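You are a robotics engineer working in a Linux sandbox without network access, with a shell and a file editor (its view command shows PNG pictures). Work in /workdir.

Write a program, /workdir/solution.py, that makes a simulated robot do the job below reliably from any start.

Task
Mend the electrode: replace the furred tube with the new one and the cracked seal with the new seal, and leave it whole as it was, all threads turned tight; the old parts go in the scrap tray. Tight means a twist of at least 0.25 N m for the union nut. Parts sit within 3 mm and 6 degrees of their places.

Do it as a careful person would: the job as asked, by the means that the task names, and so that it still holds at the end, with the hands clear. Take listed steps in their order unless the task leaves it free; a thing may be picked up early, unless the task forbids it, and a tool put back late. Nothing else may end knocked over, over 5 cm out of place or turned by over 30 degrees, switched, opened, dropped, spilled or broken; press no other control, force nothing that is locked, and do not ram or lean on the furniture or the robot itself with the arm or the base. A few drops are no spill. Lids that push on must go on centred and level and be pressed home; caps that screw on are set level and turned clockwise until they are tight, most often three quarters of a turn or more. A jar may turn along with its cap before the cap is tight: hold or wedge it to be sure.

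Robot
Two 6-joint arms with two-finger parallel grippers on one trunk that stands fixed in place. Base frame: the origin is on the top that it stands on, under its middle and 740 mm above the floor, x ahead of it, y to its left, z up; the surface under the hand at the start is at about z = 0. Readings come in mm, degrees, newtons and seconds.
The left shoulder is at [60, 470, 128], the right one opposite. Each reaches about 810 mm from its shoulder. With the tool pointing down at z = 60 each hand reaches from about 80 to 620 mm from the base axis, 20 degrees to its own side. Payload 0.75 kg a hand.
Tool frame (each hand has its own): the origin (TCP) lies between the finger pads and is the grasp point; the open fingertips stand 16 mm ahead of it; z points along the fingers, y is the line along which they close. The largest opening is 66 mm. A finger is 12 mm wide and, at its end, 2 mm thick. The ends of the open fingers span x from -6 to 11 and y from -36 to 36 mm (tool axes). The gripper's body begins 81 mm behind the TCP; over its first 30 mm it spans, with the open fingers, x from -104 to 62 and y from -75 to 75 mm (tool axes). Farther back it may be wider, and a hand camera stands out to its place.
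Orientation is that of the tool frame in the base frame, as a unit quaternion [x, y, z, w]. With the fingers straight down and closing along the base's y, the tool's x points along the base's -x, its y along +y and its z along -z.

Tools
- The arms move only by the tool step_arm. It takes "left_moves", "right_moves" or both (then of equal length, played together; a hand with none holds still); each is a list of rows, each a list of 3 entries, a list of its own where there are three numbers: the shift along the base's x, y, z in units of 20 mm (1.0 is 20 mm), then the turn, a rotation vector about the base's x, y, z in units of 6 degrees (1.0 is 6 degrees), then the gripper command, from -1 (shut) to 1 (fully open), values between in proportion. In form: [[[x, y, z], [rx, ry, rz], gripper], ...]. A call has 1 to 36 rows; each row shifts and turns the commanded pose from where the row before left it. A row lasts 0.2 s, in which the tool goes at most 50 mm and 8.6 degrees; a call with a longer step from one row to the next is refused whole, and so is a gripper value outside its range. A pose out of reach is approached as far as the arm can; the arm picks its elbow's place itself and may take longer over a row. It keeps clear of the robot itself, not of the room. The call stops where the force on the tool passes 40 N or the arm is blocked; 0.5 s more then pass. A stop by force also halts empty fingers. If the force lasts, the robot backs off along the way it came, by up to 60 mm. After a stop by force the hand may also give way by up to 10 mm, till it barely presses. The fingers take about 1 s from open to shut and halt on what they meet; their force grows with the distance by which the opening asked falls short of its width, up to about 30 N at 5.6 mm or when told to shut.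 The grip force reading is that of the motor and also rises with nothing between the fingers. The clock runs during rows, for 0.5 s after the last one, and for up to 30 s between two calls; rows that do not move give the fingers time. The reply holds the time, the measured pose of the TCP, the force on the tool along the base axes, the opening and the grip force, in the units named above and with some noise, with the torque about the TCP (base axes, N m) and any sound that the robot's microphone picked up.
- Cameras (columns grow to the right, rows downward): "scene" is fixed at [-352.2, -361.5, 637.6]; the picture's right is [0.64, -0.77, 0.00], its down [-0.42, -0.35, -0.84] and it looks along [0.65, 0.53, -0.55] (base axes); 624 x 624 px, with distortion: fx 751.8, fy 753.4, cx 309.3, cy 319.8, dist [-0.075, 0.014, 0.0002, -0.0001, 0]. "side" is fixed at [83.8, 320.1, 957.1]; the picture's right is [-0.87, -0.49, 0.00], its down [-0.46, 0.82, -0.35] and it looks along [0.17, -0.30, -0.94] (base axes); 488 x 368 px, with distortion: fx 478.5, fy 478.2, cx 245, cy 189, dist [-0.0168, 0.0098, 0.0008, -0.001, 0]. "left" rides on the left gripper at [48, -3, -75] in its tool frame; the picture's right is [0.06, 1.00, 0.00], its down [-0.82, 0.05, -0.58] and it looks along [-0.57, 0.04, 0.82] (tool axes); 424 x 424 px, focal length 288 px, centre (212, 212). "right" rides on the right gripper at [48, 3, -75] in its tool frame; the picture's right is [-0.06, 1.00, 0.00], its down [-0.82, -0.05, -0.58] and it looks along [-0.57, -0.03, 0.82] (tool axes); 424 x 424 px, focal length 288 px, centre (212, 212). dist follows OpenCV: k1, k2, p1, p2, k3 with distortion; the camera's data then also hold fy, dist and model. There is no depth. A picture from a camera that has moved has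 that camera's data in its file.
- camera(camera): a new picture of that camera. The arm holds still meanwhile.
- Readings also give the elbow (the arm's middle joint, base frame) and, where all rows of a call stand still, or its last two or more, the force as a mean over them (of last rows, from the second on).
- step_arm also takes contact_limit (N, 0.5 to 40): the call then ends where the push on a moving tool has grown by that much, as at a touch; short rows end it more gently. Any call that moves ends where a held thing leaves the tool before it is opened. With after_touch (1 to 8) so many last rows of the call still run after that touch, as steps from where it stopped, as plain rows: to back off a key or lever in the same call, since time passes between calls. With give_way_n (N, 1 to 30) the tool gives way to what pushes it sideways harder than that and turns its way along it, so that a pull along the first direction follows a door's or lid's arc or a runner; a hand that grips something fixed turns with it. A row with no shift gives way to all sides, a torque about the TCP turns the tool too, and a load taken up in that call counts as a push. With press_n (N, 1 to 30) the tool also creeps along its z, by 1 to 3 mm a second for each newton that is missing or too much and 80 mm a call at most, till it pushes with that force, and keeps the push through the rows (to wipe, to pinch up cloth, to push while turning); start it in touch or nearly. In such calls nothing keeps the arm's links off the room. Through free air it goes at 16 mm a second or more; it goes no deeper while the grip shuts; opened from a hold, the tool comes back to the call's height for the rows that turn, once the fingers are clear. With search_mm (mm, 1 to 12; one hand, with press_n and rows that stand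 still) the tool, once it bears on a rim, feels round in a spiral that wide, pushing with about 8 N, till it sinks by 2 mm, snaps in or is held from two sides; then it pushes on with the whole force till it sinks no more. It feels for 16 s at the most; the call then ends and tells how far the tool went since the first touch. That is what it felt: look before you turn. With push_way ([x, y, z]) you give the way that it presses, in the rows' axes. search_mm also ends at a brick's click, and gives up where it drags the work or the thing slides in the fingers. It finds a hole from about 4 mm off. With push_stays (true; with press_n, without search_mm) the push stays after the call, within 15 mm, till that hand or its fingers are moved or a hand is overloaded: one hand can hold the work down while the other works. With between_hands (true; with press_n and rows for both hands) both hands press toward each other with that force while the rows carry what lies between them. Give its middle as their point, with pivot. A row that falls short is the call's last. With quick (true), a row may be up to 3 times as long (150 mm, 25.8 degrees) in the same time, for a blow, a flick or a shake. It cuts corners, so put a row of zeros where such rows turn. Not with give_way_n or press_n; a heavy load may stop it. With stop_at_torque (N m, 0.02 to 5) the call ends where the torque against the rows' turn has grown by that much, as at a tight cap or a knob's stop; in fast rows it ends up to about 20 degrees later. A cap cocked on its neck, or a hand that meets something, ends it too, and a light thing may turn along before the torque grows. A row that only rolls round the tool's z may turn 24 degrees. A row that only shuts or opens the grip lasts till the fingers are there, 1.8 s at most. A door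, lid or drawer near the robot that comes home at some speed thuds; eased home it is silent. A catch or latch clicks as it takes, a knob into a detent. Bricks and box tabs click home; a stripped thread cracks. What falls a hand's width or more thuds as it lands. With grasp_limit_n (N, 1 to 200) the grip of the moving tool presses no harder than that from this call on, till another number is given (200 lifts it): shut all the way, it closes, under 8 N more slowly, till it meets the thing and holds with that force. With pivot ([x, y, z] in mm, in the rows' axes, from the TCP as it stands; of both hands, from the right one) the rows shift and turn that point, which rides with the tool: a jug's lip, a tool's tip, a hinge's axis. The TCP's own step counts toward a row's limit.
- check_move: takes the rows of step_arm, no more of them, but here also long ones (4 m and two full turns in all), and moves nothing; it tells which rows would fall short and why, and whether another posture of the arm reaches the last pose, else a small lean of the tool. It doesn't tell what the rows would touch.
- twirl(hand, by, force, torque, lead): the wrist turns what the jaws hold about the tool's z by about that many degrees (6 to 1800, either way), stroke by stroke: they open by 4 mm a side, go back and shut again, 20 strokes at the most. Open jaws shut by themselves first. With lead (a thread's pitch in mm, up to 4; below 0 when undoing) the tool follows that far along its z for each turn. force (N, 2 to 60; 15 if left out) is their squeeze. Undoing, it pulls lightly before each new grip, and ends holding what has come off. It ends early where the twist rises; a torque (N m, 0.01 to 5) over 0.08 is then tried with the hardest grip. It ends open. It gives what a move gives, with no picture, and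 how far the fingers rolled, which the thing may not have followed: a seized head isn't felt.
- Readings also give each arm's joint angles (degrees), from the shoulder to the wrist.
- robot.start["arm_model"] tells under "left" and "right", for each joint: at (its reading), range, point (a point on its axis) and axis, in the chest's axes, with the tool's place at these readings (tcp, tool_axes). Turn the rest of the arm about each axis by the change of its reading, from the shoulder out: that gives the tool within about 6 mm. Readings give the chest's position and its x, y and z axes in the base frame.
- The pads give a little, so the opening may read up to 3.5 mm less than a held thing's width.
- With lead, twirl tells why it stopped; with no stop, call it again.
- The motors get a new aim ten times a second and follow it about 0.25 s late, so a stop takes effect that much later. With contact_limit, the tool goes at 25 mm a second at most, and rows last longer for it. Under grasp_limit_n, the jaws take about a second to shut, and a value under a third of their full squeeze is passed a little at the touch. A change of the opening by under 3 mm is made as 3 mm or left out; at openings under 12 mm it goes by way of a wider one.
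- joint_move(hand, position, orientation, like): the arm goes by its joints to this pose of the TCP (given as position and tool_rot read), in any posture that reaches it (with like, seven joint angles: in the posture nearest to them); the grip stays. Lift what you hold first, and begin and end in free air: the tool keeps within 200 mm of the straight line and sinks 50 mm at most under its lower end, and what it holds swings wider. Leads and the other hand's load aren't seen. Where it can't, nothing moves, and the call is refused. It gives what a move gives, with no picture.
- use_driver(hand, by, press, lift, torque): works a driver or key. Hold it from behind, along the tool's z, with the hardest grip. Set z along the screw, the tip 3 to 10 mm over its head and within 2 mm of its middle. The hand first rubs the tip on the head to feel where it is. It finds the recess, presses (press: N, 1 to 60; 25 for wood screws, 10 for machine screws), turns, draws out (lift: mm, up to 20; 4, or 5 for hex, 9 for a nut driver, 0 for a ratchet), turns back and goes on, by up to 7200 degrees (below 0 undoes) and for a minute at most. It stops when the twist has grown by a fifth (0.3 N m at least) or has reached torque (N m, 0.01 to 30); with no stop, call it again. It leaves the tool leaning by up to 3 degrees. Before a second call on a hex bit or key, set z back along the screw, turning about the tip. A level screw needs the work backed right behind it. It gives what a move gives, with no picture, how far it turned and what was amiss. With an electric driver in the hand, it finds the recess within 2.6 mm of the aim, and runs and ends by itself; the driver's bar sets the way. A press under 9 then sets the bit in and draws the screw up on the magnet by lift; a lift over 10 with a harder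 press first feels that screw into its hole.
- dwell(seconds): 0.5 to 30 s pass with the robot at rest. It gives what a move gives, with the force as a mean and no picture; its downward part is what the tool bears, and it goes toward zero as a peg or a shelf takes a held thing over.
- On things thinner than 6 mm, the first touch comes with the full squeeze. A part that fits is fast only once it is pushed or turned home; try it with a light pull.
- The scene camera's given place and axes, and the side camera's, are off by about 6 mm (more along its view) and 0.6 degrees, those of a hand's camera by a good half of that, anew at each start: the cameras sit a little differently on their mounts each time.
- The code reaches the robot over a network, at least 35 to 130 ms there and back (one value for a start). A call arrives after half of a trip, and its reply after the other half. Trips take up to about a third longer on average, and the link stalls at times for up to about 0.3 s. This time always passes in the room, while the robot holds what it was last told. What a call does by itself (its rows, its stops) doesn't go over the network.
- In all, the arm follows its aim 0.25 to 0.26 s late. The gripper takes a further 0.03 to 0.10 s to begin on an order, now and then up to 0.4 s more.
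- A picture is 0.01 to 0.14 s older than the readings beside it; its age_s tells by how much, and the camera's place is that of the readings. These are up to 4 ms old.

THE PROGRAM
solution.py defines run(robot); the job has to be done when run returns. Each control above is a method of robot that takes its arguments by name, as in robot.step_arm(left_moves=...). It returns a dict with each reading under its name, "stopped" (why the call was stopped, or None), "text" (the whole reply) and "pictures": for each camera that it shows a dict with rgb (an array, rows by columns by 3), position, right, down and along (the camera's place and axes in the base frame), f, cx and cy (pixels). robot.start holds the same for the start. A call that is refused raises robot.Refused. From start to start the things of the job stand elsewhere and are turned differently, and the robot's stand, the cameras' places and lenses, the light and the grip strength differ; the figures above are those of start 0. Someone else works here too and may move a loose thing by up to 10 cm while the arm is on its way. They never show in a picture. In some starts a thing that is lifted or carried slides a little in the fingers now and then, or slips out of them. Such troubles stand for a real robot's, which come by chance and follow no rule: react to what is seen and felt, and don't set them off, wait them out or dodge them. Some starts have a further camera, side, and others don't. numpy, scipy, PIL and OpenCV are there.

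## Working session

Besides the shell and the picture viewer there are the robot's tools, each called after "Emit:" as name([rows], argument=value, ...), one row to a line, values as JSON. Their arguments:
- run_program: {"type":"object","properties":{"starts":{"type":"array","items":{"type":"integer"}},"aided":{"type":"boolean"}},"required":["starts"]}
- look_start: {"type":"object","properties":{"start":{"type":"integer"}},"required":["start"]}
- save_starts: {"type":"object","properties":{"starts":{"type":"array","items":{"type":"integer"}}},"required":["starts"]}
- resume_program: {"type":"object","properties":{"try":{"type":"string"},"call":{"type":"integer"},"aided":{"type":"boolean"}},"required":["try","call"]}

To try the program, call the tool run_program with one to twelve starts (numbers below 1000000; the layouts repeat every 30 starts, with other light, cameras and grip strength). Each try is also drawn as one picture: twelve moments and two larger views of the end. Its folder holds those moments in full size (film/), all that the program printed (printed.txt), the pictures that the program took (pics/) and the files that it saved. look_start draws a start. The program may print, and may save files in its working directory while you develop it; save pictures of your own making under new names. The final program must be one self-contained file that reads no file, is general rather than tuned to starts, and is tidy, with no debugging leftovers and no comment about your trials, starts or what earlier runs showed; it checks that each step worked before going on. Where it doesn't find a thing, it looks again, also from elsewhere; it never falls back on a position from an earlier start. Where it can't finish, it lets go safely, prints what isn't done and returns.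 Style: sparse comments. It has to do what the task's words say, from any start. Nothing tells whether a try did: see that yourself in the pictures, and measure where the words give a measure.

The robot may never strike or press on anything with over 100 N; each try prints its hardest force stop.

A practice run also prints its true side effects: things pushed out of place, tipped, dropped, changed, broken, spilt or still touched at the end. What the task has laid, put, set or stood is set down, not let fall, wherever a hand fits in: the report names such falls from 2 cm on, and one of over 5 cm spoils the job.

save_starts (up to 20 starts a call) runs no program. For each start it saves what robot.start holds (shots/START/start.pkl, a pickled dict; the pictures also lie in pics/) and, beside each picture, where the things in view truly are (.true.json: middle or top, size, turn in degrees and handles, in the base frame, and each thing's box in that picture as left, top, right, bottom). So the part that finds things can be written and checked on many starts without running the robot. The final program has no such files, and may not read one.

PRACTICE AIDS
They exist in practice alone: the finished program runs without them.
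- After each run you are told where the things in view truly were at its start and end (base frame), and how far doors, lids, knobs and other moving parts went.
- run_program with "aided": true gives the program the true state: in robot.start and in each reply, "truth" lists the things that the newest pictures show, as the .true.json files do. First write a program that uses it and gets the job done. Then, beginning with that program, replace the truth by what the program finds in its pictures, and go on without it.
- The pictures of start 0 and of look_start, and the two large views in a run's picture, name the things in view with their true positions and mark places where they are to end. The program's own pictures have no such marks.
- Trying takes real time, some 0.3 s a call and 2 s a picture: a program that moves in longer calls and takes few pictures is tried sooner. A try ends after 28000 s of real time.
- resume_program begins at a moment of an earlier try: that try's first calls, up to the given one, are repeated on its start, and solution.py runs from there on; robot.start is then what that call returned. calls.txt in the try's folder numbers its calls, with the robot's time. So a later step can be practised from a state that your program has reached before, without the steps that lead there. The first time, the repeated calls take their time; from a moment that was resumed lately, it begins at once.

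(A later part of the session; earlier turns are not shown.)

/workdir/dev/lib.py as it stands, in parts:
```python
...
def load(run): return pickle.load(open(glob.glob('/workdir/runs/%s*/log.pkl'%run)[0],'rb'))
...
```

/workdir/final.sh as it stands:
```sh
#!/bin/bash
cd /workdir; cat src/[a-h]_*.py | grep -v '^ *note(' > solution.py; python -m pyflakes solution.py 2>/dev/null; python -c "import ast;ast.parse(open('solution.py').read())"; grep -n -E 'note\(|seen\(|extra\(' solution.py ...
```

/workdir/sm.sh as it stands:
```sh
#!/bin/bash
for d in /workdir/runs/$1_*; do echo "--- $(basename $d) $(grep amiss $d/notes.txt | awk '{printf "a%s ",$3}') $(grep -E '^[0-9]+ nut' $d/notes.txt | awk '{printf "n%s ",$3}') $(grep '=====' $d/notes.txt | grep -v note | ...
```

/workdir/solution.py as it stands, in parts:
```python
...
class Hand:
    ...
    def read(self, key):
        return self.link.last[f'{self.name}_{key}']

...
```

```bash
cd /workdir; ./sm.sh 046; for d in runs/046_*; do echo -n "$(basename $d) "; grep -E '^[0-9]+ nip' $d/notes.txt | awk '{gsub(/[\[\],]/,""); printf "%s(%s) ", $7, $10}' ; echo; done; grep -E '^[0-9]+ nip' runs/046_start300/notes.txt
```

```text
--- 046_start300 a0.44  n6.88 n6.62 n6.71 n-0.14  stand_back
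--- 046_start301 a0.64  n6.93 n6.8 n6.89 n-0.08  stand_back
--- 046_start302 a0.9  n7.02 n6.74 n6.93 n-0.1  stand_back
--- 046_start303 a1.08  n7.1 n6.51 n6.94 n0.08  stand_back
--- 046_start304 a0.92  n6.84 n6.8 n6.97 n-0.12  stand_back
--- 046_start305 a0.36  n6.76 n6.42 n6.92 n-0.35  stand_back
--- 046_start306 a0.58  n6.94 n7.04 n6.85 n-0.17  stand_back
--- 046_start307 a0.5  n6.77 n6.74 n6.67 n0.09  stand_back
296 SEARCH [0.19, -2.52, 65.94] ['the left tool went since the first touch: [-2.1, -0.7, -18.7]', 'stopped in row 3 (left hand): i
--- 046_start308 a0.45  n6.82 n6.94 n6.76 n-0.2  stand_back
--- 046_start309 a1.27  n6.96 n7.19 n6.93 n-0.12  stand_back
--- 046_start310 a0.82  n6.8 n6.75 n6.78 n0.07  stand_back
--- 046_start311 a0.87  n7.06 n6.61 n6.87 n-0.11  stand_back
046_start300 0.33(90) 0.66(90) 0.35(90) 
046_start301 0.45(91) 0.72(90) 
046_start302 0.46(90) 0.78(90) 
046_start303 0.65(91) 0.58(91) 
046_start304 0.23(91) 0.39(91) 0.53(90) 0.79(90) 
046_start305 0.5(90) 0.74(90) 
046_start306 0.46(90) 0.76(90) 
046_start307 0.35(90) 0.74(90) 
046_start308 0.25(91) 0.62(91) 0.52(91) 
046_start309 0.36(90) 0.69(90) 
046_start310 0.28(91) 0.4(90) 0.58(90) 0.76(90) 
046_start311 0.43(91) 0.6(90) 
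321 nip 76.3 46.7 [0.18, -0.08, 0.33] nut[210, 100, 90] t0
322 nip 72.8 47.1 [0.15, -0.01, 0.66] nut[210, 100, 90] t0
323 nip 66.8 47.1 [-0.34, -0.17, 0.35] nut[210, 100, 90] t0
```

Emit:
run_program(starts=[312,313,314,315,316,317,318,319,320,321,322,323], aided=true)

```text
start 312: the program ran to its end; ended at 418 s after 320 calls; force stops 0; side effects: none; picture: runs/047_start312/film.png
truly, at the start (base frame, mm): new tube middle [190.0, -112.0, 49.0], turned -90.0 degrees; new seal middle [190.0, -162.0, 17.0], turned -90.0 degrees; electrode shank middle [210.0, 50.0, 113.0], turned -90.0 degrees; spatter guard middle [210.0, 50.0, 122.0], turned -90.0 degrees; union nut middle [210.0, 50.0, 91.0], turned -90.0 degrees; electrode tip middle [210.0, 50.0, 162.0], turned -90.0 degrees; scrap tray top [320.0, -150.0, 4.0], turned -90.0 degrees; electrode holder middle [210.0, 50.0, 43.0], turned -90.0 degrees; scrap tray middle [320.0, -150.0, 13.0], turned -90.0 degrees; leaflet middle [554.0, 122.0, 133.0], turned -100.0 degrees
truly, at the end (base frame, mm): new tube middle [210.0, 50.0, 83.0], turned -88.0 degrees; new seal middle [211.0, 50.0, 85.0], turned -81.0 degrees; electrode shank middle [210.0, 50.0, 113.0], turned -88.0 degrees; spatter guard middle [210.0, 50.0, 121.0], turned -137.0 degrees; union nut middle [210.0, 50.0, 90.0], turned -136.0 degrees; electrode tip middle [210.0, 50.0, 162.0], turned -88.0 degrees; furred tube middle [310.0, -157.0, 9.0], turned -24.0 degrees; cracked seal middle [345.0, -174.0, 7.0], turned -74.0 degrees; scrap tray top [325.0, -144.0, 4.0], turned -90.0 degrees; scrap tray middle [325.0, -144.0, 13.0], turned -90.0 degrees; electrode holder middle [210.0, 50.0, 43.0], turned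 -90.0 degrees; leaflet middle [554.0, 122.0, 133.0], turned -100.0 degrees
The electrode is mended.

start 313: the program ran to its end; ended at 351 s after 283 calls; force stops 0; side effects: none; picture: runs/047_start313/film.png
truly, at the start (base frame, mm): new tube middle [190.0, -112.0, 49.0], turned -90.0 degrees; new seal middle [190.0, -162.0, 17.0], turned -90.0 degrees; electrode shank middle [210.0, 50.0, 113.0], turned -90.0 degrees; spatter guard middle [210.0, 50.0, 122.0], turned -90.0 degrees; union nut middle [210.0, 50.0, 91.0], turned -90.0 degrees; electrode tip middle [210.0, 50.0, 162.0], turned -90.0 degrees; scrap tray top [320.0, -150.0, 4.0], turned -90.0 degrees; electrode holder middle [210.0, 50.0, 43.0], turned -90.0 degrees; leaflet middle [441.0, 176.0, 133.0], turned -84.0 degrees; scrap tray middle [320.0, -150.0, 13.0], turned -90.0 degrees
truly, at the end (base frame, mm): new tube middle [209.0, 50.0, 83.0], turned -87.0 degrees; new seal middle [210.0, 49.0, 85.0], turned -87.0 degrees; electrode shank middle [333.0, 336.0, 24.0], turned -15.0 degrees; spatter guard middle [340.0, 367.0, 18.0], turned 170.0 degrees; union nut middle [331.0, 326.0, 26.0], turned 171.0 degrees; electrode tip middle [343.0, 383.0, 16.0], turned -15.0 degrees; furred tube middle [302.0, -141.0, 9.0], turned -17.0 degrees; cracked seal middle [334.0, -155.0, 7.0], turned -69.0 degrees; scrap tray top [321.0, -146.0, 4.0], turned -90.0 degrees; leaflet middle [467.0, 178.0, 133.0], turned -91.0 degrees; scrap tray middle [321.0, -146.0, 13.0], turned -90.0 degrees; electrode holder middle [209.0, 50.0, 43.0], turned -90.0 degrees
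The head slipped out of the fingers.
Stopped: the head is not where it was. Not done: putting the head back, tightening the union nut, taking the hands clear.

start 314: the program ran to its end; ended at 505 s after 382 calls; force stops 0; side effects: none; picture: runs/047_start314/film.png
truly, at the start (base frame, mm): new tube middle [240.0, -162.0, 49.0], turned -90.0 degrees; new seal middle [242.0, -209.0, 17.0], turned -93.0 degrees; electrode shank middle [260.0, 0.0, 113.0], turned -90.0 degrees; spatter guard middle [260.0, 0.0, 122.0], turned -90.0 degrees; union nut middle [260.0, 0.0, 91.0], turned -90.0 degrees; electrode tip middle [260.0, 0.0, 162.0], turned -90.0 degrees; scrap tray top [370.0, -200.0, 4.0], turned -90.0 degrees; scrap tray middle [370.0, -200.0, 13.0], turned -90.0 degrees; electrode holder middle [260.0, 0.0, 43.0], turned -90.0 degrees; leaflet middle [593.0, -52.0, 133.0], turned -105.0 degrees
truly, at the end (base frame, mm): new tube middle [260.0, 0.0, 83.0], turned -85.0 degrees; new seal middle [260.0, 0.0, 85.0], turned -84.0 degrees; electrode shank middle [261.0, 0.0, 113.0], turned -95.0 degrees; spatter guard middle [260.0, 0.0, 121.0], turned -137.0 degrees; union nut middle [260.0, 0.0, 90.0], turned -135.0 degrees; electrode tip middle [261.0, 0.0, 162.0], turned -95.0 degrees; furred tube middle [356.0, -195.0, 9.0], turned -20.0 degrees; cracked seal middle [387.0, -216.0, 7.0], turned -72.0 degrees; scrap tray top [373.0, -196.0, 4.0], turned -90.0 degrees; scrap tray middle [373.0, -196.0, 13.0], turned -90.0 degrees; electrode holder middle [260.0, 0.0, 43.0], turned -90.0 degrees
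The electrode is mended.

start 315: the program ran to its end; ended at 448 s after 317 calls; force stops 0; side effects: none; picture: runs/047_start315/film.png
truly, at the start (base frame, mm): new tube middle [240.0, -62.0, 49.0], turned -90.0 degrees; new seal middle [240.0, -112.0, 17.0], turned -90.0 degrees; electrode shank middle [260.0, 100.0, 113.0], turned -90.0 degrees; spatter guard middle [260.0, 100.0, 122.0], turned -90.0 degrees; union nut middle [260.0, 100.0, 91.0], turned -90.0 degrees; electrode tip middle [260.0, 100.0, 162.0], turned -90.0 degrees; scrap tray top [370.0, -100.0, 4.0], turned -90.0 degrees; scrap tray middle [370.0, -100.0, 13.0], turned -90.0 degrees; electrode holder middle [260.0, 100.0, 43.0], turned -90.0 degrees; leaflet middle [504.0, 216.0, 133.0], turned -96.0 degrees
truly, at the end (base frame, mm): new tube middle [260.0, 100.0, 83.0], turned -80.0 degrees; new seal middle [260.0, 101.0, 85.0], turned -66.0 degrees; electrode shank middle [260.0, 100.0, 113.0], turned -94.0 degrees; spatter guard middle [260.0, 100.0, 121.0], turned -132.0 degrees; union nut middle [260.0, 100.0, 90.0], turned -133.0 degrees; electrode tip middle [260.0, 100.0, 162.0], turned -94.0 degrees; furred tube middle [357.0, -105.0, 9.0], turned -23.0 degrees; cracked seal middle [378.0, -136.0, 7.0], turned -159.0 degrees; scrap tray top [372.0, -99.0, 4.0], turned -90.0 degrees; leaflet middle [504.0, 216.0, 133.0], turned -96.0 degrees; electrode holder middle [260.0, 100.0, 43.0], turned -91.0 degrees; scrap tray middle [372.0, -99.0, 13.0], turned -90.0 degrees
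The electrode is mended.

start 316: the program ran to its end; ended at 425 s after 335 calls; force stops 0; side effects: none; picture: runs/047_start316/film.png
truly, at the start (base frame, mm): new tube middle [240.0, -112.0, 49.0], turned -90.0 degrees; new seal middle [240.0, -162.0, 17.0], turned -90.0 degrees; electrode shank middle [260.0, 50.0, 113.0], turned -90.0 degrees; spatter guard middle [260.0, 50.0, 122.0], turned -90.0 degrees; union nut middle [260.0, 50.0, 91.0], turned -90.0 degrees; electrode tip middle [260.0, 50.0, 162.0], turned -90.0 degrees; scrap tray top [370.0, -150.0, 4.0], turned -90.0 degrees; electrode holder middle [260.0, 50.0, 43.0], turned -90.0 degrees; scrap tray middle [370.0, -150.0, 13.0], turned -90.0 degrees; leaflet middle [531.0, 202.0, 133.0], turned -77.0 degrees
truly, at the end (base frame, mm): new tube middle [261.0, 50.0, 83.0], turned -87.0 degrees; new seal middle [260.0, 51.0, 85.0], turned -80.0 degrees; electrode shank middle [260.0, 50.0, 113.0], turned -89.0 degrees; spatter guard middle [260.0, 50.0, 121.0], turned -130.0 degrees; union nut middle [260.0, 50.0, 90.0], turned -130.0 degrees; electrode tip middle [260.0, 50.0, 162.0], turned -89.0 degrees; furred tube middle [357.0, -148.0, 8.0], turned -22.0 degrees; cracked seal middle [385.0, -172.0, 7.0], turned -72.0 degrees; scrap tray top [373.0, -147.0, 4.0], turned -90.0 degrees; leaflet middle [531.0, 202.0, 133.0], turned -77.0 degrees; scrap tray middle [373.0, -147.0, 13.0], turned -90.0 degrees; electrode holder middle [260.0, 50.0, 43.0], turned -90.0 degrees
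The electrode is mended.

start 317: the program ran to its end; ended at 417 s after 302 calls; force stops 0; side effects: none; picture: runs/047_start317/film.png
truly, at the start (base frame, mm): new tube middle [290.0, -12.0, 49.0], turned -90.0 degrees; new seal middle [290.0, -62.0, 17.0], turned -90.0 degrees; electrode shank middle [310.0, 150.0, 113.0], turned -90.0 degrees; spatter guard middle [310.0, 150.0, 122.0], turned -90.0 degrees; union nut middle [310.0, 150.0, 91.0], turned -90.0 degrees; electrode tip middle [310.0, 150.0, 162.0], turned -90.0 degrees; scrap tray top [420.0, -50.0, 4.0], turned -90.0 degrees; electrode holder middle [310.0, 150.0, 43.0], turned -90.0 degrees; leaflet middle [645.0, 103.0, 133.0], turned -84.0 degrees; scrap tray middle [420.0, -50.0, 13.0], turned -90.0 degrees
truly, at the end (base frame, mm): new tube middle [310.0, 150.0, 83.0], turned -77.0 degrees; new seal middle [311.0, 150.0, 85.0], turned -107.0 degrees; electrode shank middle [310.0, 150.0, 113.0], turned -87.0 degrees; spatter guard middle [310.0, 150.0, 121.0], turned -132.0 degrees; union nut middle [310.0, 150.0, 90.0], turned -130.0 degrees; electrode tip middle [310.0, 150.0, 162.0], turned -87.0 degrees; furred tube middle [433.0, -52.0, 9.0], turned -158.0 degrees; cracked seal middle [399.0, -63.0, 7.0], turned -124.0 degrees; scrap tray top [419.0, -54.0, 4.0], turned -90.0 degrees; electrode holder middle [310.0, 150.0, 43.0], turned -90.0 degrees
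The electrode is mended.

start 318: the program ran to its end; ended at 444 s after 342 calls; force stops 0; side effects: none; picture: runs/047_start318/film.png
truly, at the start (base frame, mm): new tube middle [240.0, -162.0, 49.0], turned -90.0 degrees; new seal middle [240.0, -212.0, 17.0], turned -90.0 degrees; electrode shank middle [260.0, 0.0, 113.0], turned -90.0 degrees; spatter guard middle [260.0, 0.0, 122.0], turned -90.0 degrees; union nut middle [260.0, 0.0, 91.0], turned -90.0 degrees; electrode tip middle [260.0, 0.0, 162.0], turned -90.0 degrees; scrap tray top [370.0, -200.0, 4.0], turned -90.0 degrees; scrap tray middle [370.0, -200.0, 13.0], turned -90.0 degrees; electrode holder middle [260.0, 0.0, 43.0], turned -90.0 degrees; leaflet middle [606.0, 8.0, 133.0], turned -79.0 degrees
truly, at the end (base frame, mm): new tube middle [260.0, 0.0, 83.0], turned -82.0 degrees; new seal middle [260.0, 0.0, 85.0], turned -79.0 degrees; electrode shank middle [259.0, 0.0, 113.0], turned -91.0 degrees; spatter guard middle [260.0, -1.0, 121.0], turned -138.0 degrees; union nut middle [260.0, 0.0, 90.0], turned -136.0 degrees; electrode tip middle [259.0, 0.0, 162.0], turned -91.0 degrees; furred tube middle [356.0, -201.0, 9.0], turned 155.0 degrees; cracked seal middle [379.0, -221.0, 7.0], turned -74.0 degrees; scrap tray top [372.0, -196.0, 4.0], turned -90.0 degrees; scrap tray middle [372.0, -196.0, 13.0], turned -90.0 degrees; electrode holder middle [260.0, 0.0, 43.0], turned -90.0 degrees
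The electrode is mended.

start 319: the program ran to its end; ended at 464 s after 340 calls; force stops 0; side effects: none; picture: runs/047_start319/film.png
truly, at the start (base frame, mm): new tube middle [190.0, -62.0, 49.0], turned -90.0 degrees; new seal middle [198.0, -111.0, 17.0], turned -91.0 degrees; electrode shank middle [210.0, 100.0, 113.0], turned -90.0 degrees; spatter guard middle [210.0, 100.0, 122.0], turned -90.0 degrees; union nut middle [210.0, 100.0, 91.0], turned -90.0 degrees; electrode tip middle [210.0, 100.0, 162.0], turned -90.0 degrees; scrap tray top [320.0, -100.0, 4.0], turned -90.0 degrees; leaflet middle [447.0, 255.0, 133.0], turned -86.0 degrees; scrap tray middle [320.0, -100.0, 13.0], turned -90.0 degrees; electrode holder middle [210.0, 100.0, 43.0], turned -90.0 degrees
truly, at the end (base frame, mm): new tube middle [210.0, 101.0, 83.0], turned -82.0 degrees; new seal middle [210.0, 100.0, 85.0], turned -82.0 degrees; electrode shank middle [211.0, 100.0, 113.0], turned -90.0 degrees; spatter guard middle [210.0, 100.0, 121.0], turned -133.0 degrees; union nut middle [210.0, 100.0, 90.0], turned -133.0 degrees; electrode tip middle [211.0, 100.0, 162.0], turned -90.0 degrees; furred tube middle [334.0, -98.0, 9.0], turned -160.0 degrees; cracked seal middle [301.0, -111.0, 7.0], turned -80.0 degrees; scrap tray top [321.0, -104.0, 4.0], turned -90.0 degrees; leaflet middle [447.0, 255.0, 133.0], turned -86.0 degrees; electrode holder middle [210.0, 100.0, 43.0], turned -90.0 degrees; scrap tray middle [321.0, -104.0, 13.0], turned -90.0 degrees
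The electrode is mended.

start 320: the program ran to its end; ended at 434 s after 331 calls; force stops 0; side effects: none; picture: runs/047_start320/film.png
truly, at the start (base frame, mm): new tube middle [140.0, -12.0, 49.0], turned -90.0 degrees; new seal middle [140.0, -62.0, 17.0], turned -90.0 degrees; electrode shank middle [160.0, 150.0, 113.0], turned -90.0 degrees; spatter guard middle [160.0, 150.0, 122.0], turned -90.0 degrees; union nut middle [160.0, 150.0, 91.0], turned -90.0 degrees; electrode tip middle [160.0, 150.0, 162.0], turned -90.0 degrees; scrap tray top [270.0, -50.0, 4.0], turned -90.0 degrees; electrode holder middle [160.0, 150.0, 43.0], turned -90.0 degrees; leaflet middle [502.0, 93.0, 133.0], turned -101.0 degrees
truly, at the end (base frame, mm): new tube middle [160.0, 150.0, 83.0], turned -89.0 degrees; new seal middle [160.0, 149.0, 85.0], turned -89.0 degrees; electrode shank middle [160.0, 150.0, 113.0], turned -91.0 degrees; spatter guard middle [160.0, 150.0, 121.0], turned -134.0 degrees; union nut middle [160.0, 150.0, 90.0], turned -135.0 degrees; electrode tip middle [160.0, 150.0, 162.0], turned -91.0 degrees; furred tube middle [273.0, -60.0, 9.0], turned 17.0 degrees; cracked seal middle [247.0, -97.0, 7.0], turned -114.0 degrees; scrap tray top [269.0, -61.0, 4.0], turned -91.0 degrees; electrode holder middle [160.0, 150.0, 43.0], turned -90.0 degrees; leaflet middle [502.0, 93.0, 133.0], turned -101.0 degrees; scrap tray middle [269.0, -61.0, 13.0], turned -91.0 degrees
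The electrode is mended.

start 321: the program ran to its end; ended at 451 s after 326 calls; force stops 0; side effects: none; picture: runs/047_start321/film.png
truly, at the start (base frame, mm): new tube middle [190.0, -112.0, 49.0], turned -90.0 degrees; new seal middle [196.0, -161.0, 17.0], turned -93.0 degrees; electrode shank middle [210.0, 50.0, 113.0], turned -90.0 degrees; spatter guard middle [210.0, 50.0, 122.0], turned -90.0 degrees; union nut middle [210.0, 50.0, 91.0], turned -90.0 degrees; electrode tip middle [210.0, 50.0, 162.0], turned -90.0 degrees; scrap tray top [320.0, -150.0, 4.0], turned -90.0 degrees; electrode holder middle [210.0, 50.0, 43.0], turned -90.0 degrees; scrap tray middle [320.0, -150.0, 13.0], turned -90.0 degrees; leaflet middle [543.0, 85.0, 133.0], turned -79.0 degrees
truly, at the end (base frame, mm): new tube middle [210.0, 50.0, 83.0], turned -88.0 degrees; new seal middle [210.0, 51.0, 85.0], turned -84.0 degrees; electrode shank middle [210.0, 50.0, 113.0], turned -89.0 degrees; spatter guard middle [210.0, 50.0, 121.0], turned -140.0 degrees; union nut middle [210.0, 50.0, 90.0], turned -137.0 degrees; electrode tip middle [210.0, 50.0, 162.0], turned -89.0 degrees; furred tube middle [306.0, -159.0, 9.0], turned -24.0 degrees; cracked seal middle [336.0, -183.0, 7.0], turned -77.0 degrees; scrap tray top [326.0, -141.0, 4.0], turned -90.0 degrees; scrap tray middle [326.0, -141.0, 13.0], turned -90.0 degrees; electrode holder middle [210.0, 50.0, 43.0], turned -90.0 degrees; leaflet middle [543.0, 85.0, 133.0], turned -79.0 degrees
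The electrode is mended.

start 322: the program ran to its end; ended at 467 s after 340 calls; force stops 0; side effects: none; picture: runs/047_start322/film.png
truly, at the start (base frame, mm): new tube middle [240.0, -62.0, 49.0], turned -90.0 degrees; new seal middle [240.0, -112.0, 17.0], turned -90.0 degrees; electrode shank middle [260.0, 100.0, 113.0], turned -90.0 degrees; spatter guard middle [260.0, 100.0, 122.0], turned -90.0 degrees; union nut middle [260.0, 100.0, 91.0], turned -90.0 degrees; electrode tip middle [260.0, 100.0, 162.0], turned -90.0 degrees; scrap tray top [370.0, -100.0, 4.0], turned -90.0 degrees; scrap tray middle [370.0, -100.0, 13.0], turned -90.0 degrees; electrode holder middle [260.0, 100.0, 43.0], turned -90.0 degrees; leaflet middle [534.0, 219.0, 133.0], turned -104.0 degrees
truly, at the end (base frame, mm): new tube middle [260.0, 100.0, 83.0], turned -79.0 degrees; new seal middle [260.0, 101.0, 85.0], turned -67.0 degrees; electrode shank middle [260.0, 100.0, 113.0], turned -91.0 degrees; spatter guard middle [260.0, 100.0, 121.0], turned -135.0 degrees; union nut middle [260.0, 100.0, 90.0], turned -131.0 degrees; electrode tip middle [260.0, 100.0, 162.0], turned -91.0 degrees; furred tube middle [355.0, -101.0, 9.0], turned -22.0 degrees; cracked seal middle [380.0, -118.0, 7.0], turned -157.0 degrees; scrap tray top [373.0, -98.0, 4.0], turned -90.0 degrees; electrode holder middle [260.0, 100.0, 43.0], turned -90.0 degrees; leaflet middle [534.0, 219.0, 133.0], turned -104.0 degrees; scrap tray middle [373.0, -98.0, 13.0], turned -90.0 degrees
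The electrode is mended.

start 323: the program ran to its end; ended at 474 s after 361 calls; force stops 0; side effects: none; picture: runs/047_start323/film.png
truly, at the start (base frame, mm): new tube middle [140.0, -112.0, 49.0], turned -90.0 degrees; new seal middle [140.0, -162.0, 17.0], turned -90.0 degrees; electrode shank middle [160.0, 50.0, 113.0], turned -90.0 degrees; spatter guard middle [160.0, 50.0, 122.0], turned -90.0 degrees; union nut middle [160.0, 50.0, 91.0], turned -90.0 degrees; electrode tip middle [160.0, 50.0, 162.0], turned -90.0 degrees; scrap tray top [270.0, -150.0, 4.0], turned -90.0 degrees; leaflet middle [391.0, 204.0, 133.0], turned -100.0 degrees; electrode holder middle [160.0, 50.0, 43.0], turned -90.0 degrees; scrap tray middle [270.0, -150.0, 13.0], turned -90.0 degrees
truly, at the end (base frame, mm): new tube middle [160.0, 49.0, 83.0], turned -89.0 degrees; new seal middle [161.0, 49.0, 85.0], turned -69.0 degrees; electrode shank middle [160.0, 50.0, 113.0], turned -88.0 degrees; spatter guard middle [160.0, 50.0, 121.0], turned -154.0 degrees; union nut middle [160.0, 50.0, 90.0], turned -143.0 degrees; electrode tip middle [160.0, 50.0, 162.0], turned -88.0 degrees; furred tube middle [259.0, -156.0, 9.0], turned -22.0 degrees; cracked seal middle [291.0, -186.0, 7.0], turned -74.0 degrees; scrap tray top [274.0, -145.0, 4.0], turned -90.0 degrees; leaflet middle [391.0, 204.0, 133.0], turned -100.0 degrees; scrap tray middle [274.0, -145.0, 13.0], turned -90.0 degrees; electrode holder middle [160.0, 50.0, 43.0], turned -90.0 degrees
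The electrode is mended.
```

```bash
cd /workdir; ./sm.sh 047 | grep -v '^---' ; grep -v '^ ' runs/047_start313/notes.txt | sed -n '/return_head/,$p' | cut -c1-190 | head -24; cd dev; python - <<'E'
from lib import load
import numpy as np
L=load('047_start313')
on=False
for i,(n,k,r) in enumerate(L):
    if i>225 and i<262 and 'left_position' in r:
        t=[(x['centre'],x.get('tilt')) for x in r.get('truth',[]) if x['name']=='electrode shank']
        print(i,n,len(k.get('left_moves',[])),r['clock'],r['left_position'],r['left_grip_width'],r['left_grasp_force'],t,(r.get('stopped') or '')[:60],[l for l in r['text'].split('\n') if 'heard' in l])
E
```

```text
257 STOP step_arm stopped in row 14 (left hand): the held thing left the tool; the commanded pose is now the measured one
257 MOVED electrode shank [298.0, 282.0, 75.0] -> [333.0, 336.0, 24.0] 100 hands [301.9, 281.1, 253.8] [246.9, -330.8, 324.3]
257 MOVED spatter guard [298.0, 282.0, 84.0] -> [340.0, 367.0, 18.0] 103 hands [301.9, 281.1, 253.8] [246.9, -330.8, 324.3]
257 MOVED union nut [299.0, 282.0, 53.0] -> [331.0, 326.0, 26.0] 106 hands [301.9, 281.1, 253.8] [246.9, -330.8, 324.3]
257 MOVED electrode tip [299.0, 282.0, 124.0] -> [343.0, 383.0, 16.0] 100 hands [301.9, 281.1, 253.8] [246.9, -330.8, 324.3]
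257 MOVED leaflet [441.0, 176.0, 133.0] -> [467.0, 178.0, 133.0] 0 hands [301.9, 281.1, 253.8] [246.9, -330.8, 324.3]
257 HEARD ['heard: thud']
257 RETRY stopped in row 14 (left hand): the held thing left the tool; the commanded pose is now the measured one tube[209, 50, 83
264 RETRY the head is not where it was tube[209, 50, 83] t0 seal[210, 49, 85] t0 shank[333, 336, 24] t100 guard[340, 367, 18] t103
269 RETRY the head is not where it was tube[209, 50, 83] t0 seal[210, 49, 85] t0 shank[333, 336, 24] t100 guard[340, 367, 18] t103
274 RETRY the head is not where it was tube[209, 50, 83] t0 seal[210, 49, 85] t0 shank[333, 336, 24] t100 guard[340, 367, 18] t103
279 RETRY the head is not where it was tube[209, 50, 83] t0 seal[210, 49, 85] t0 shank[333, 336, 24] t100 guard[340, 367, 18] t103
316 SEARCH [0.26, -3.03, 64.48] ['the left tool went since the first touch: [-0.5, 2.8, -0.9]'] shank[260, 1, 113] t1
303 SEARCH [1.82, -6.89, 66.26] ['the left tool went since the first touch: [1.3, -4.0, -0.4]'] shank[161, 47, 113] t2
244 ===== return_head 305.8
249 sight rest 2 0.88 227.26 [-0.34, -0.77, -0.22, -0.75, -0.05, -0.51]  tube[209, 50, 83] t0 seal[210, 49, 85] t0 nut[300, 281, 31] t0
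249 spot head 0.88 111.39 [-0.18, -0.33, 6.67] 0.54 tube[209, 50, 83] t0 seal[210, 49, 85] t0 nut[300, 281, 31] t0
251 sight rest 2 0.86 204.23 [-1.38, -0.82, 0.08, -0.55, -0.44, -0.45]  tube[209, 50, 83] t0 seal[210, 49, 85] t0 nut[300, 281, 31] t0
254 took head 19.6 11.3 [-1.05, 0.04, -0.39, 0.26, 0.35, -0.12] tube[209, 50, 83] t0 seal[210, 49, 85] t0 nut[301, 282, 31] t1
257 STOP step_arm stopped in row 14 (left hand): the held thing left the tool; the commanded pose is now the measured one
257 MOVED electrode shank [298.0, 282.0, 75.0] -> [333.0, 336.0, 24.0] 100 hands [301.9, 281.1, 253.8] [246.9, -330.8, 324.3]
257 MOVED spatter guard [298.0, 282.0, 84.0] -> [340.0, 367.0, 18.0] 103 hands [301.9, 281.1, 253.8] [246.9, -330.8, 324.3]
257 MOVED union nut [299.0, 282.0, 53.0] -> [331.0, 326.0, 26.0] 106 hands [301.9, 281.1, 253.8] [246.9, -330.8, 324.3]
257 MOVED electrode tip [299.0, 282.0, 124.0] -> [343.0, 383.0, 16.0] 100 hands [301.9, 281.1, 253.8] [246.9, -330.8, 324.3]
257 MOVED leaflet [441.0, 176.0, 133.0] -> [467.0, 178.0, 133.0] 0 hands [301.9, 281.1, 253.8] [246.9, -330.8, 324.3]
257 HEARD ['heard: thud']
257 RETRY stopped in row 14 (left hand): the held thing left the tool; the commanded pose is now the measured one tube[209, 50, 83] t0 seal[210, 49, 85] t0 shank[333, 336, 24] t100 guard[340
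264 sight rest 2 0.87 207.32 [-1.04, -0.68, -0.28, -0.62, -0.41, -0.6]  tube[209, 50, 83] t0 seal[210, 49, 85] t0 nut[331, 326, 26] t106
264 spot head 0.06 7.27 [0.75, 1.17, 11.83] 2.08 tube[209, 50, 83] t0 seal[210, 49, 85] t0 nut[331, 326, 26] t106
264 RETRY the head is not where it was tube[209, 50, 83] t0 seal[210, 49, 85] t0 shank[333, 336, 24] t100 guard[340, 367, 18] t103 nut[331, 326, 26] t106 tip[343, 383, 16] t100 tray[321, -14
269 sight rest 2 0.9 209.2 [-1.02, -0.5, -0.26, -0.77, -0.56, -0.61]  tube[209, 50, 83] t0 seal[210, 49, 85] t0 nut[331, 326, 26] t106
269 spot head 0.07 9.09 [0.74, -0.19, 6.21] 1.82 tube[209, 50, 83] t0 seal[210, 49, 85] t0 nut[331, 326, 26] t106
269 RETRY the head is not where it was tube[209, 50, 83] t0 seal[210, 49, 85] t0 shank[333, 336, 24] t100 guard[340, 367, 18] t103 nut[331, 326, 26] t106 tip[343, 383, 16] t100 tray[321, -14
274 sight rest 2 0.87 200.65 [-0.71, -0.27, -0.6, -0.78, -0.5, -0.67]  tube[209, 50, 83] t0 seal[210, 49, 85] t0 nut[331, 326, 26] t106
274 spot head 0.05 6.45 [0.78, 0.65, 11.99] 1.59 tube[209, 50, 83] t0 seal[210, 49, 85] t0 nut[331, 326, 26] t106
274 RETRY the head is not where it was tube[209, 50, 83] t0 seal[210, 49, 85] t0 shank[333, 336, 24] t100 guard[340, 367, 18] t103 nut[331, 326, 26] t106 tip[343, 383, 16] t100 tray[321, -14
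279 sight rest 2 0.89 202.75 [0.02, -0.31, -1.23, -0.92, -0.33, -0.6]  tube[209, 50, 83] t0 seal[210, 49, 85] t0 nut[331, 326, 26] t106
279 spot head 0.07 9.04 [-0.12, 1.17, 24.97] 2.14 tube[209, 50, 83] t0 seal[210, 49, 85] t0 nut[331, 326, 26] t106
226 step_arm 0 291.8 [255.7, 333.4, 323.2] 66.1 0.0 [([300.0, 281.0, 53.0], 0)]  []
227 step_arm 0 292.5 [255.7, 333.4, 323.2] 66.1 0.1 [([300.0, 281.0, 53.0], 0)]  []
228 step_arm 0 293.3 [255.7, 333.4, 323.2] 66.1 0.0 [([300.0, 281.0, 53.0], 0)]  []
230 step_arm 0 294.4 [255.7, 333.4, 323.2] 66.1 0.0 [([300.0, 281.0, 53.0], 0)]  []
231 step_arm 0 295.1 [255.7, 333.4, 323.3] 66.1 0.0 [([300.0, 281.0, 53.0], 0)]  []
232 step_arm 0 295.9 [255.7, 333.4, 323.3] 66.1 0.0 [([300.0, 281.0, 53.0], 0)]  []
234 step_arm 0 297.1 [255.7, 333.4, 323.3] 66.1 0.1 [([300.0, 281.0, 53.0], 0)]  []
235 step_arm 0 298.0 [255.7, 333.4, 323.3] 66.1 0.0 [([300.0, 281.0, 53.0], 0)]  []
236 step_arm 0 299.0 [255.7, 333.4, 323.3] 66.1 0.0 [([300.0, 281.0, 53.0], 0)]  []
237 step_arm 0 299.9 [255.7, 333.4, 323.3] 66.1 0.1 [([300.0, 281.0, 53.0], 0)]  []
238 step_arm 0 300.7 [255.7, 333.4, 323.3] 66.1 0.1 [([300.0, 281.0, 53.0], 0)]  []
239 step_arm 0 301.4 [255.7, 333.4, 323.3] 66.1 0.0 [([300.0, 281.0, 53.0], 0)]  []
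240 step_arm 0 302.2 [255.7, 333.4, 323.3] 66.1 0.1 [([300.0, 281.0, 53.0], 0)]  []
241 step_arm 0 303.5 [255.7, 333.4, 323.3] 66.1 0.0 [([300.0, 281.0, 53.0], 0)]  []
242 step_arm 0 304.7 [255.7, 333.4, 323.3] 66.1 0.0 [([300.0, 281.0, 53.0], 0)]  []
243 step_arm 0 305.8 [255.7, 333.4, 323.3] 66.1 0.1 [([300.0, 281.0, 53.0], 0)]  []
245 step_arm 0 307.3 [255.7, 333.4, 323.3] 66.1 0.0 [([300.0, 281.0, 53.0], 0)]  []
246 joint_move 0 309.0 [255.7, 333.3, 323.3] 66.1 0.1 [([300.0, 281.0, 53.0], 0)]  []
247 step_arm 9 311.4 [291.9, 286.9, 156.8] 66.1 0.1 [([300.0, 281.0, 53.0], 0)]  []
248 step_arm 1 312.1 [291.7, 287.1, 145.5] 66.1 0.0 [([300.0, 281.0, 53.0], 0)]  []
250 step_arm 5 314.0 [300.7, 281.0, 114.4] 66.1 0.0 [([300.0, 281.0, 53.0], 0)]  []
252 step_arm 4 315.6 [302.3, 282.0, 101.8] 34.9 0.0 [([300.0, 281.0, 53.0], 0)]  []
253 step_arm 1 316.4 [302.2, 282.1, 101.7] 34.9 0.0 [([300.0, 281.0, 53.0], 0)]  []
254 step_arm 3 318.5 [302.3, 282.0, 101.9] 19.6 11.3 [([300.0, 282.0, 53.0], 1)]  []
255 step_arm 3 319.6 [302.3, 282.0, 101.9] 19.4 28.1 [([300.0, 282.0, 53.0], 1)]  []
256 step_arm 5 321.2 [300.4, 281.8, 123.6] 19.4 28.2 [([298.0, 282.0, 75.0], 0)]  []
257 step_arm 14 325.1 [301.9, 281.1, 253.8] 0.0 20.1 [([333.0, 336.0, 24.0], 100)] stopped in row 14 (left hand): the held thing left the tool; ['heard: thud']
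258 step_arm 2 326.0 [301.9, 281.1, 253.7] 0.0 19.7 [([333.0, 336.0, 24.0], 100)]  []
259 step_arm 1 326.8 [302.4, 280.6, 255.2] 0.0 19.8 [([333.0, 336.0, 24.0], 100)]  []
260 step_arm 3 329.0 [302.4, 280.6, 255.3] 16.0 0.0 [([333.0, 336.0, 24.0], 100)]  []
261 joint_move 0 329.7 [302.5, 280.5, 255.3] 16.0 0.2 [([333.0, 336.0, 24.0], 100)]  []
```

```bash
cd /workdir; ./final.sh; awk 'length>130{print FILENAME": "FNR": "length}' solution.py; python - <<'E'
import ast,re,collections
src=open('/workdir/solution.py').read(); t=ast.parse(src)
for f in ast.walk(t):
    if isinstance(f,ast.FunctionDef):
        st={n.id for n in ast.walk(f) if isinstance(n,ast.Name) and isinstance(n.ctx,ast.Store)}|{a.arg for a in f.args.args}
        ld={n.id for n in ast.walk(f) if isinstance(n,ast.Name) and isinstance(n.ctx,ast.Load)}
        u=st-ld-{'_','self'}
        if u: print('unused in',f.name,u)
c=collections.Counter(re.findall(r'[A-Za-z_]\w*',src))
names={n.name for n in ast.walk(t) if isinstance(n,(ast.FunctionDef,ast.ClassDef))}|{n.id for s in t.body if isinstance(s,ast.Assign) for n in ast.walk(s) if isinstance(n,ast.Name)}|{n.attr for n in ast.walk(t) if isinstance(n,ast.Attribute) and isinstance(n.ctx,ast.Store)}
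print('once:',[n for n in names if c[n]==1])
E
grep -n -i -E 'truth|open\(|pickle|imwrite|start [0-9]|trial|debug|TODO' solution.py; grep -n '#' solution.py | grep -v -- '-----' | cut -c1-150; grep -n 'print(' solution.py | cut -c1-160; cp solution.py /tmp/final_048.py; rm -rf /tmp/src_048; cp -r src /tmp/src_048
```

```text
1666 solution.py
once: []
94:# Colours of upward faces, and how bright the sides are beside them.
227:# Hue counts for more than brightness, which shading changes.
229:# Weights on the logarithms of red, green and blue that set a colour off from the table.
478:# A fully open finger's outline as its camera sees it, and the rest of its bulk (tool frame).
481:# How much error (mm squared) a move of each joint is expected to leave.
483:# How far (degrees) a joint's command leads it at rest, and how much more it takes to move it.
743:# The share of a model's edges that has to show for a fit to be trusted.
821:# Heights of a part's foot above the table.
825:# The twist (N m) aimed at, and the least that will do, with room for the wrist's friction.
847:        # Where each part was last standing.
853:        # Points of the tray's floor that scrap covers.
968:                    # The heading that was seen from afar is the better one, but for a half turn.
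990:            # The head hides the holder, but the arm stands as it did when it took the head from there.
1000:            # A mere glimpse of the fixture tells a little of where the hand is, and less of how it leans.
1168:            # The fingers are hemmed in, and have to come up a little.
875:                print(f'The {self.held.part.name} slipped out of the fingers.')
1467:        print(f'The {part.name} went into the tray, but is not seen there.')
1664:            print(f'Stopped: {trouble}. Not done:', ', '.join(name for _, name in steps[done:]) + '.')
1666:    print('The electrode is mended.')
```

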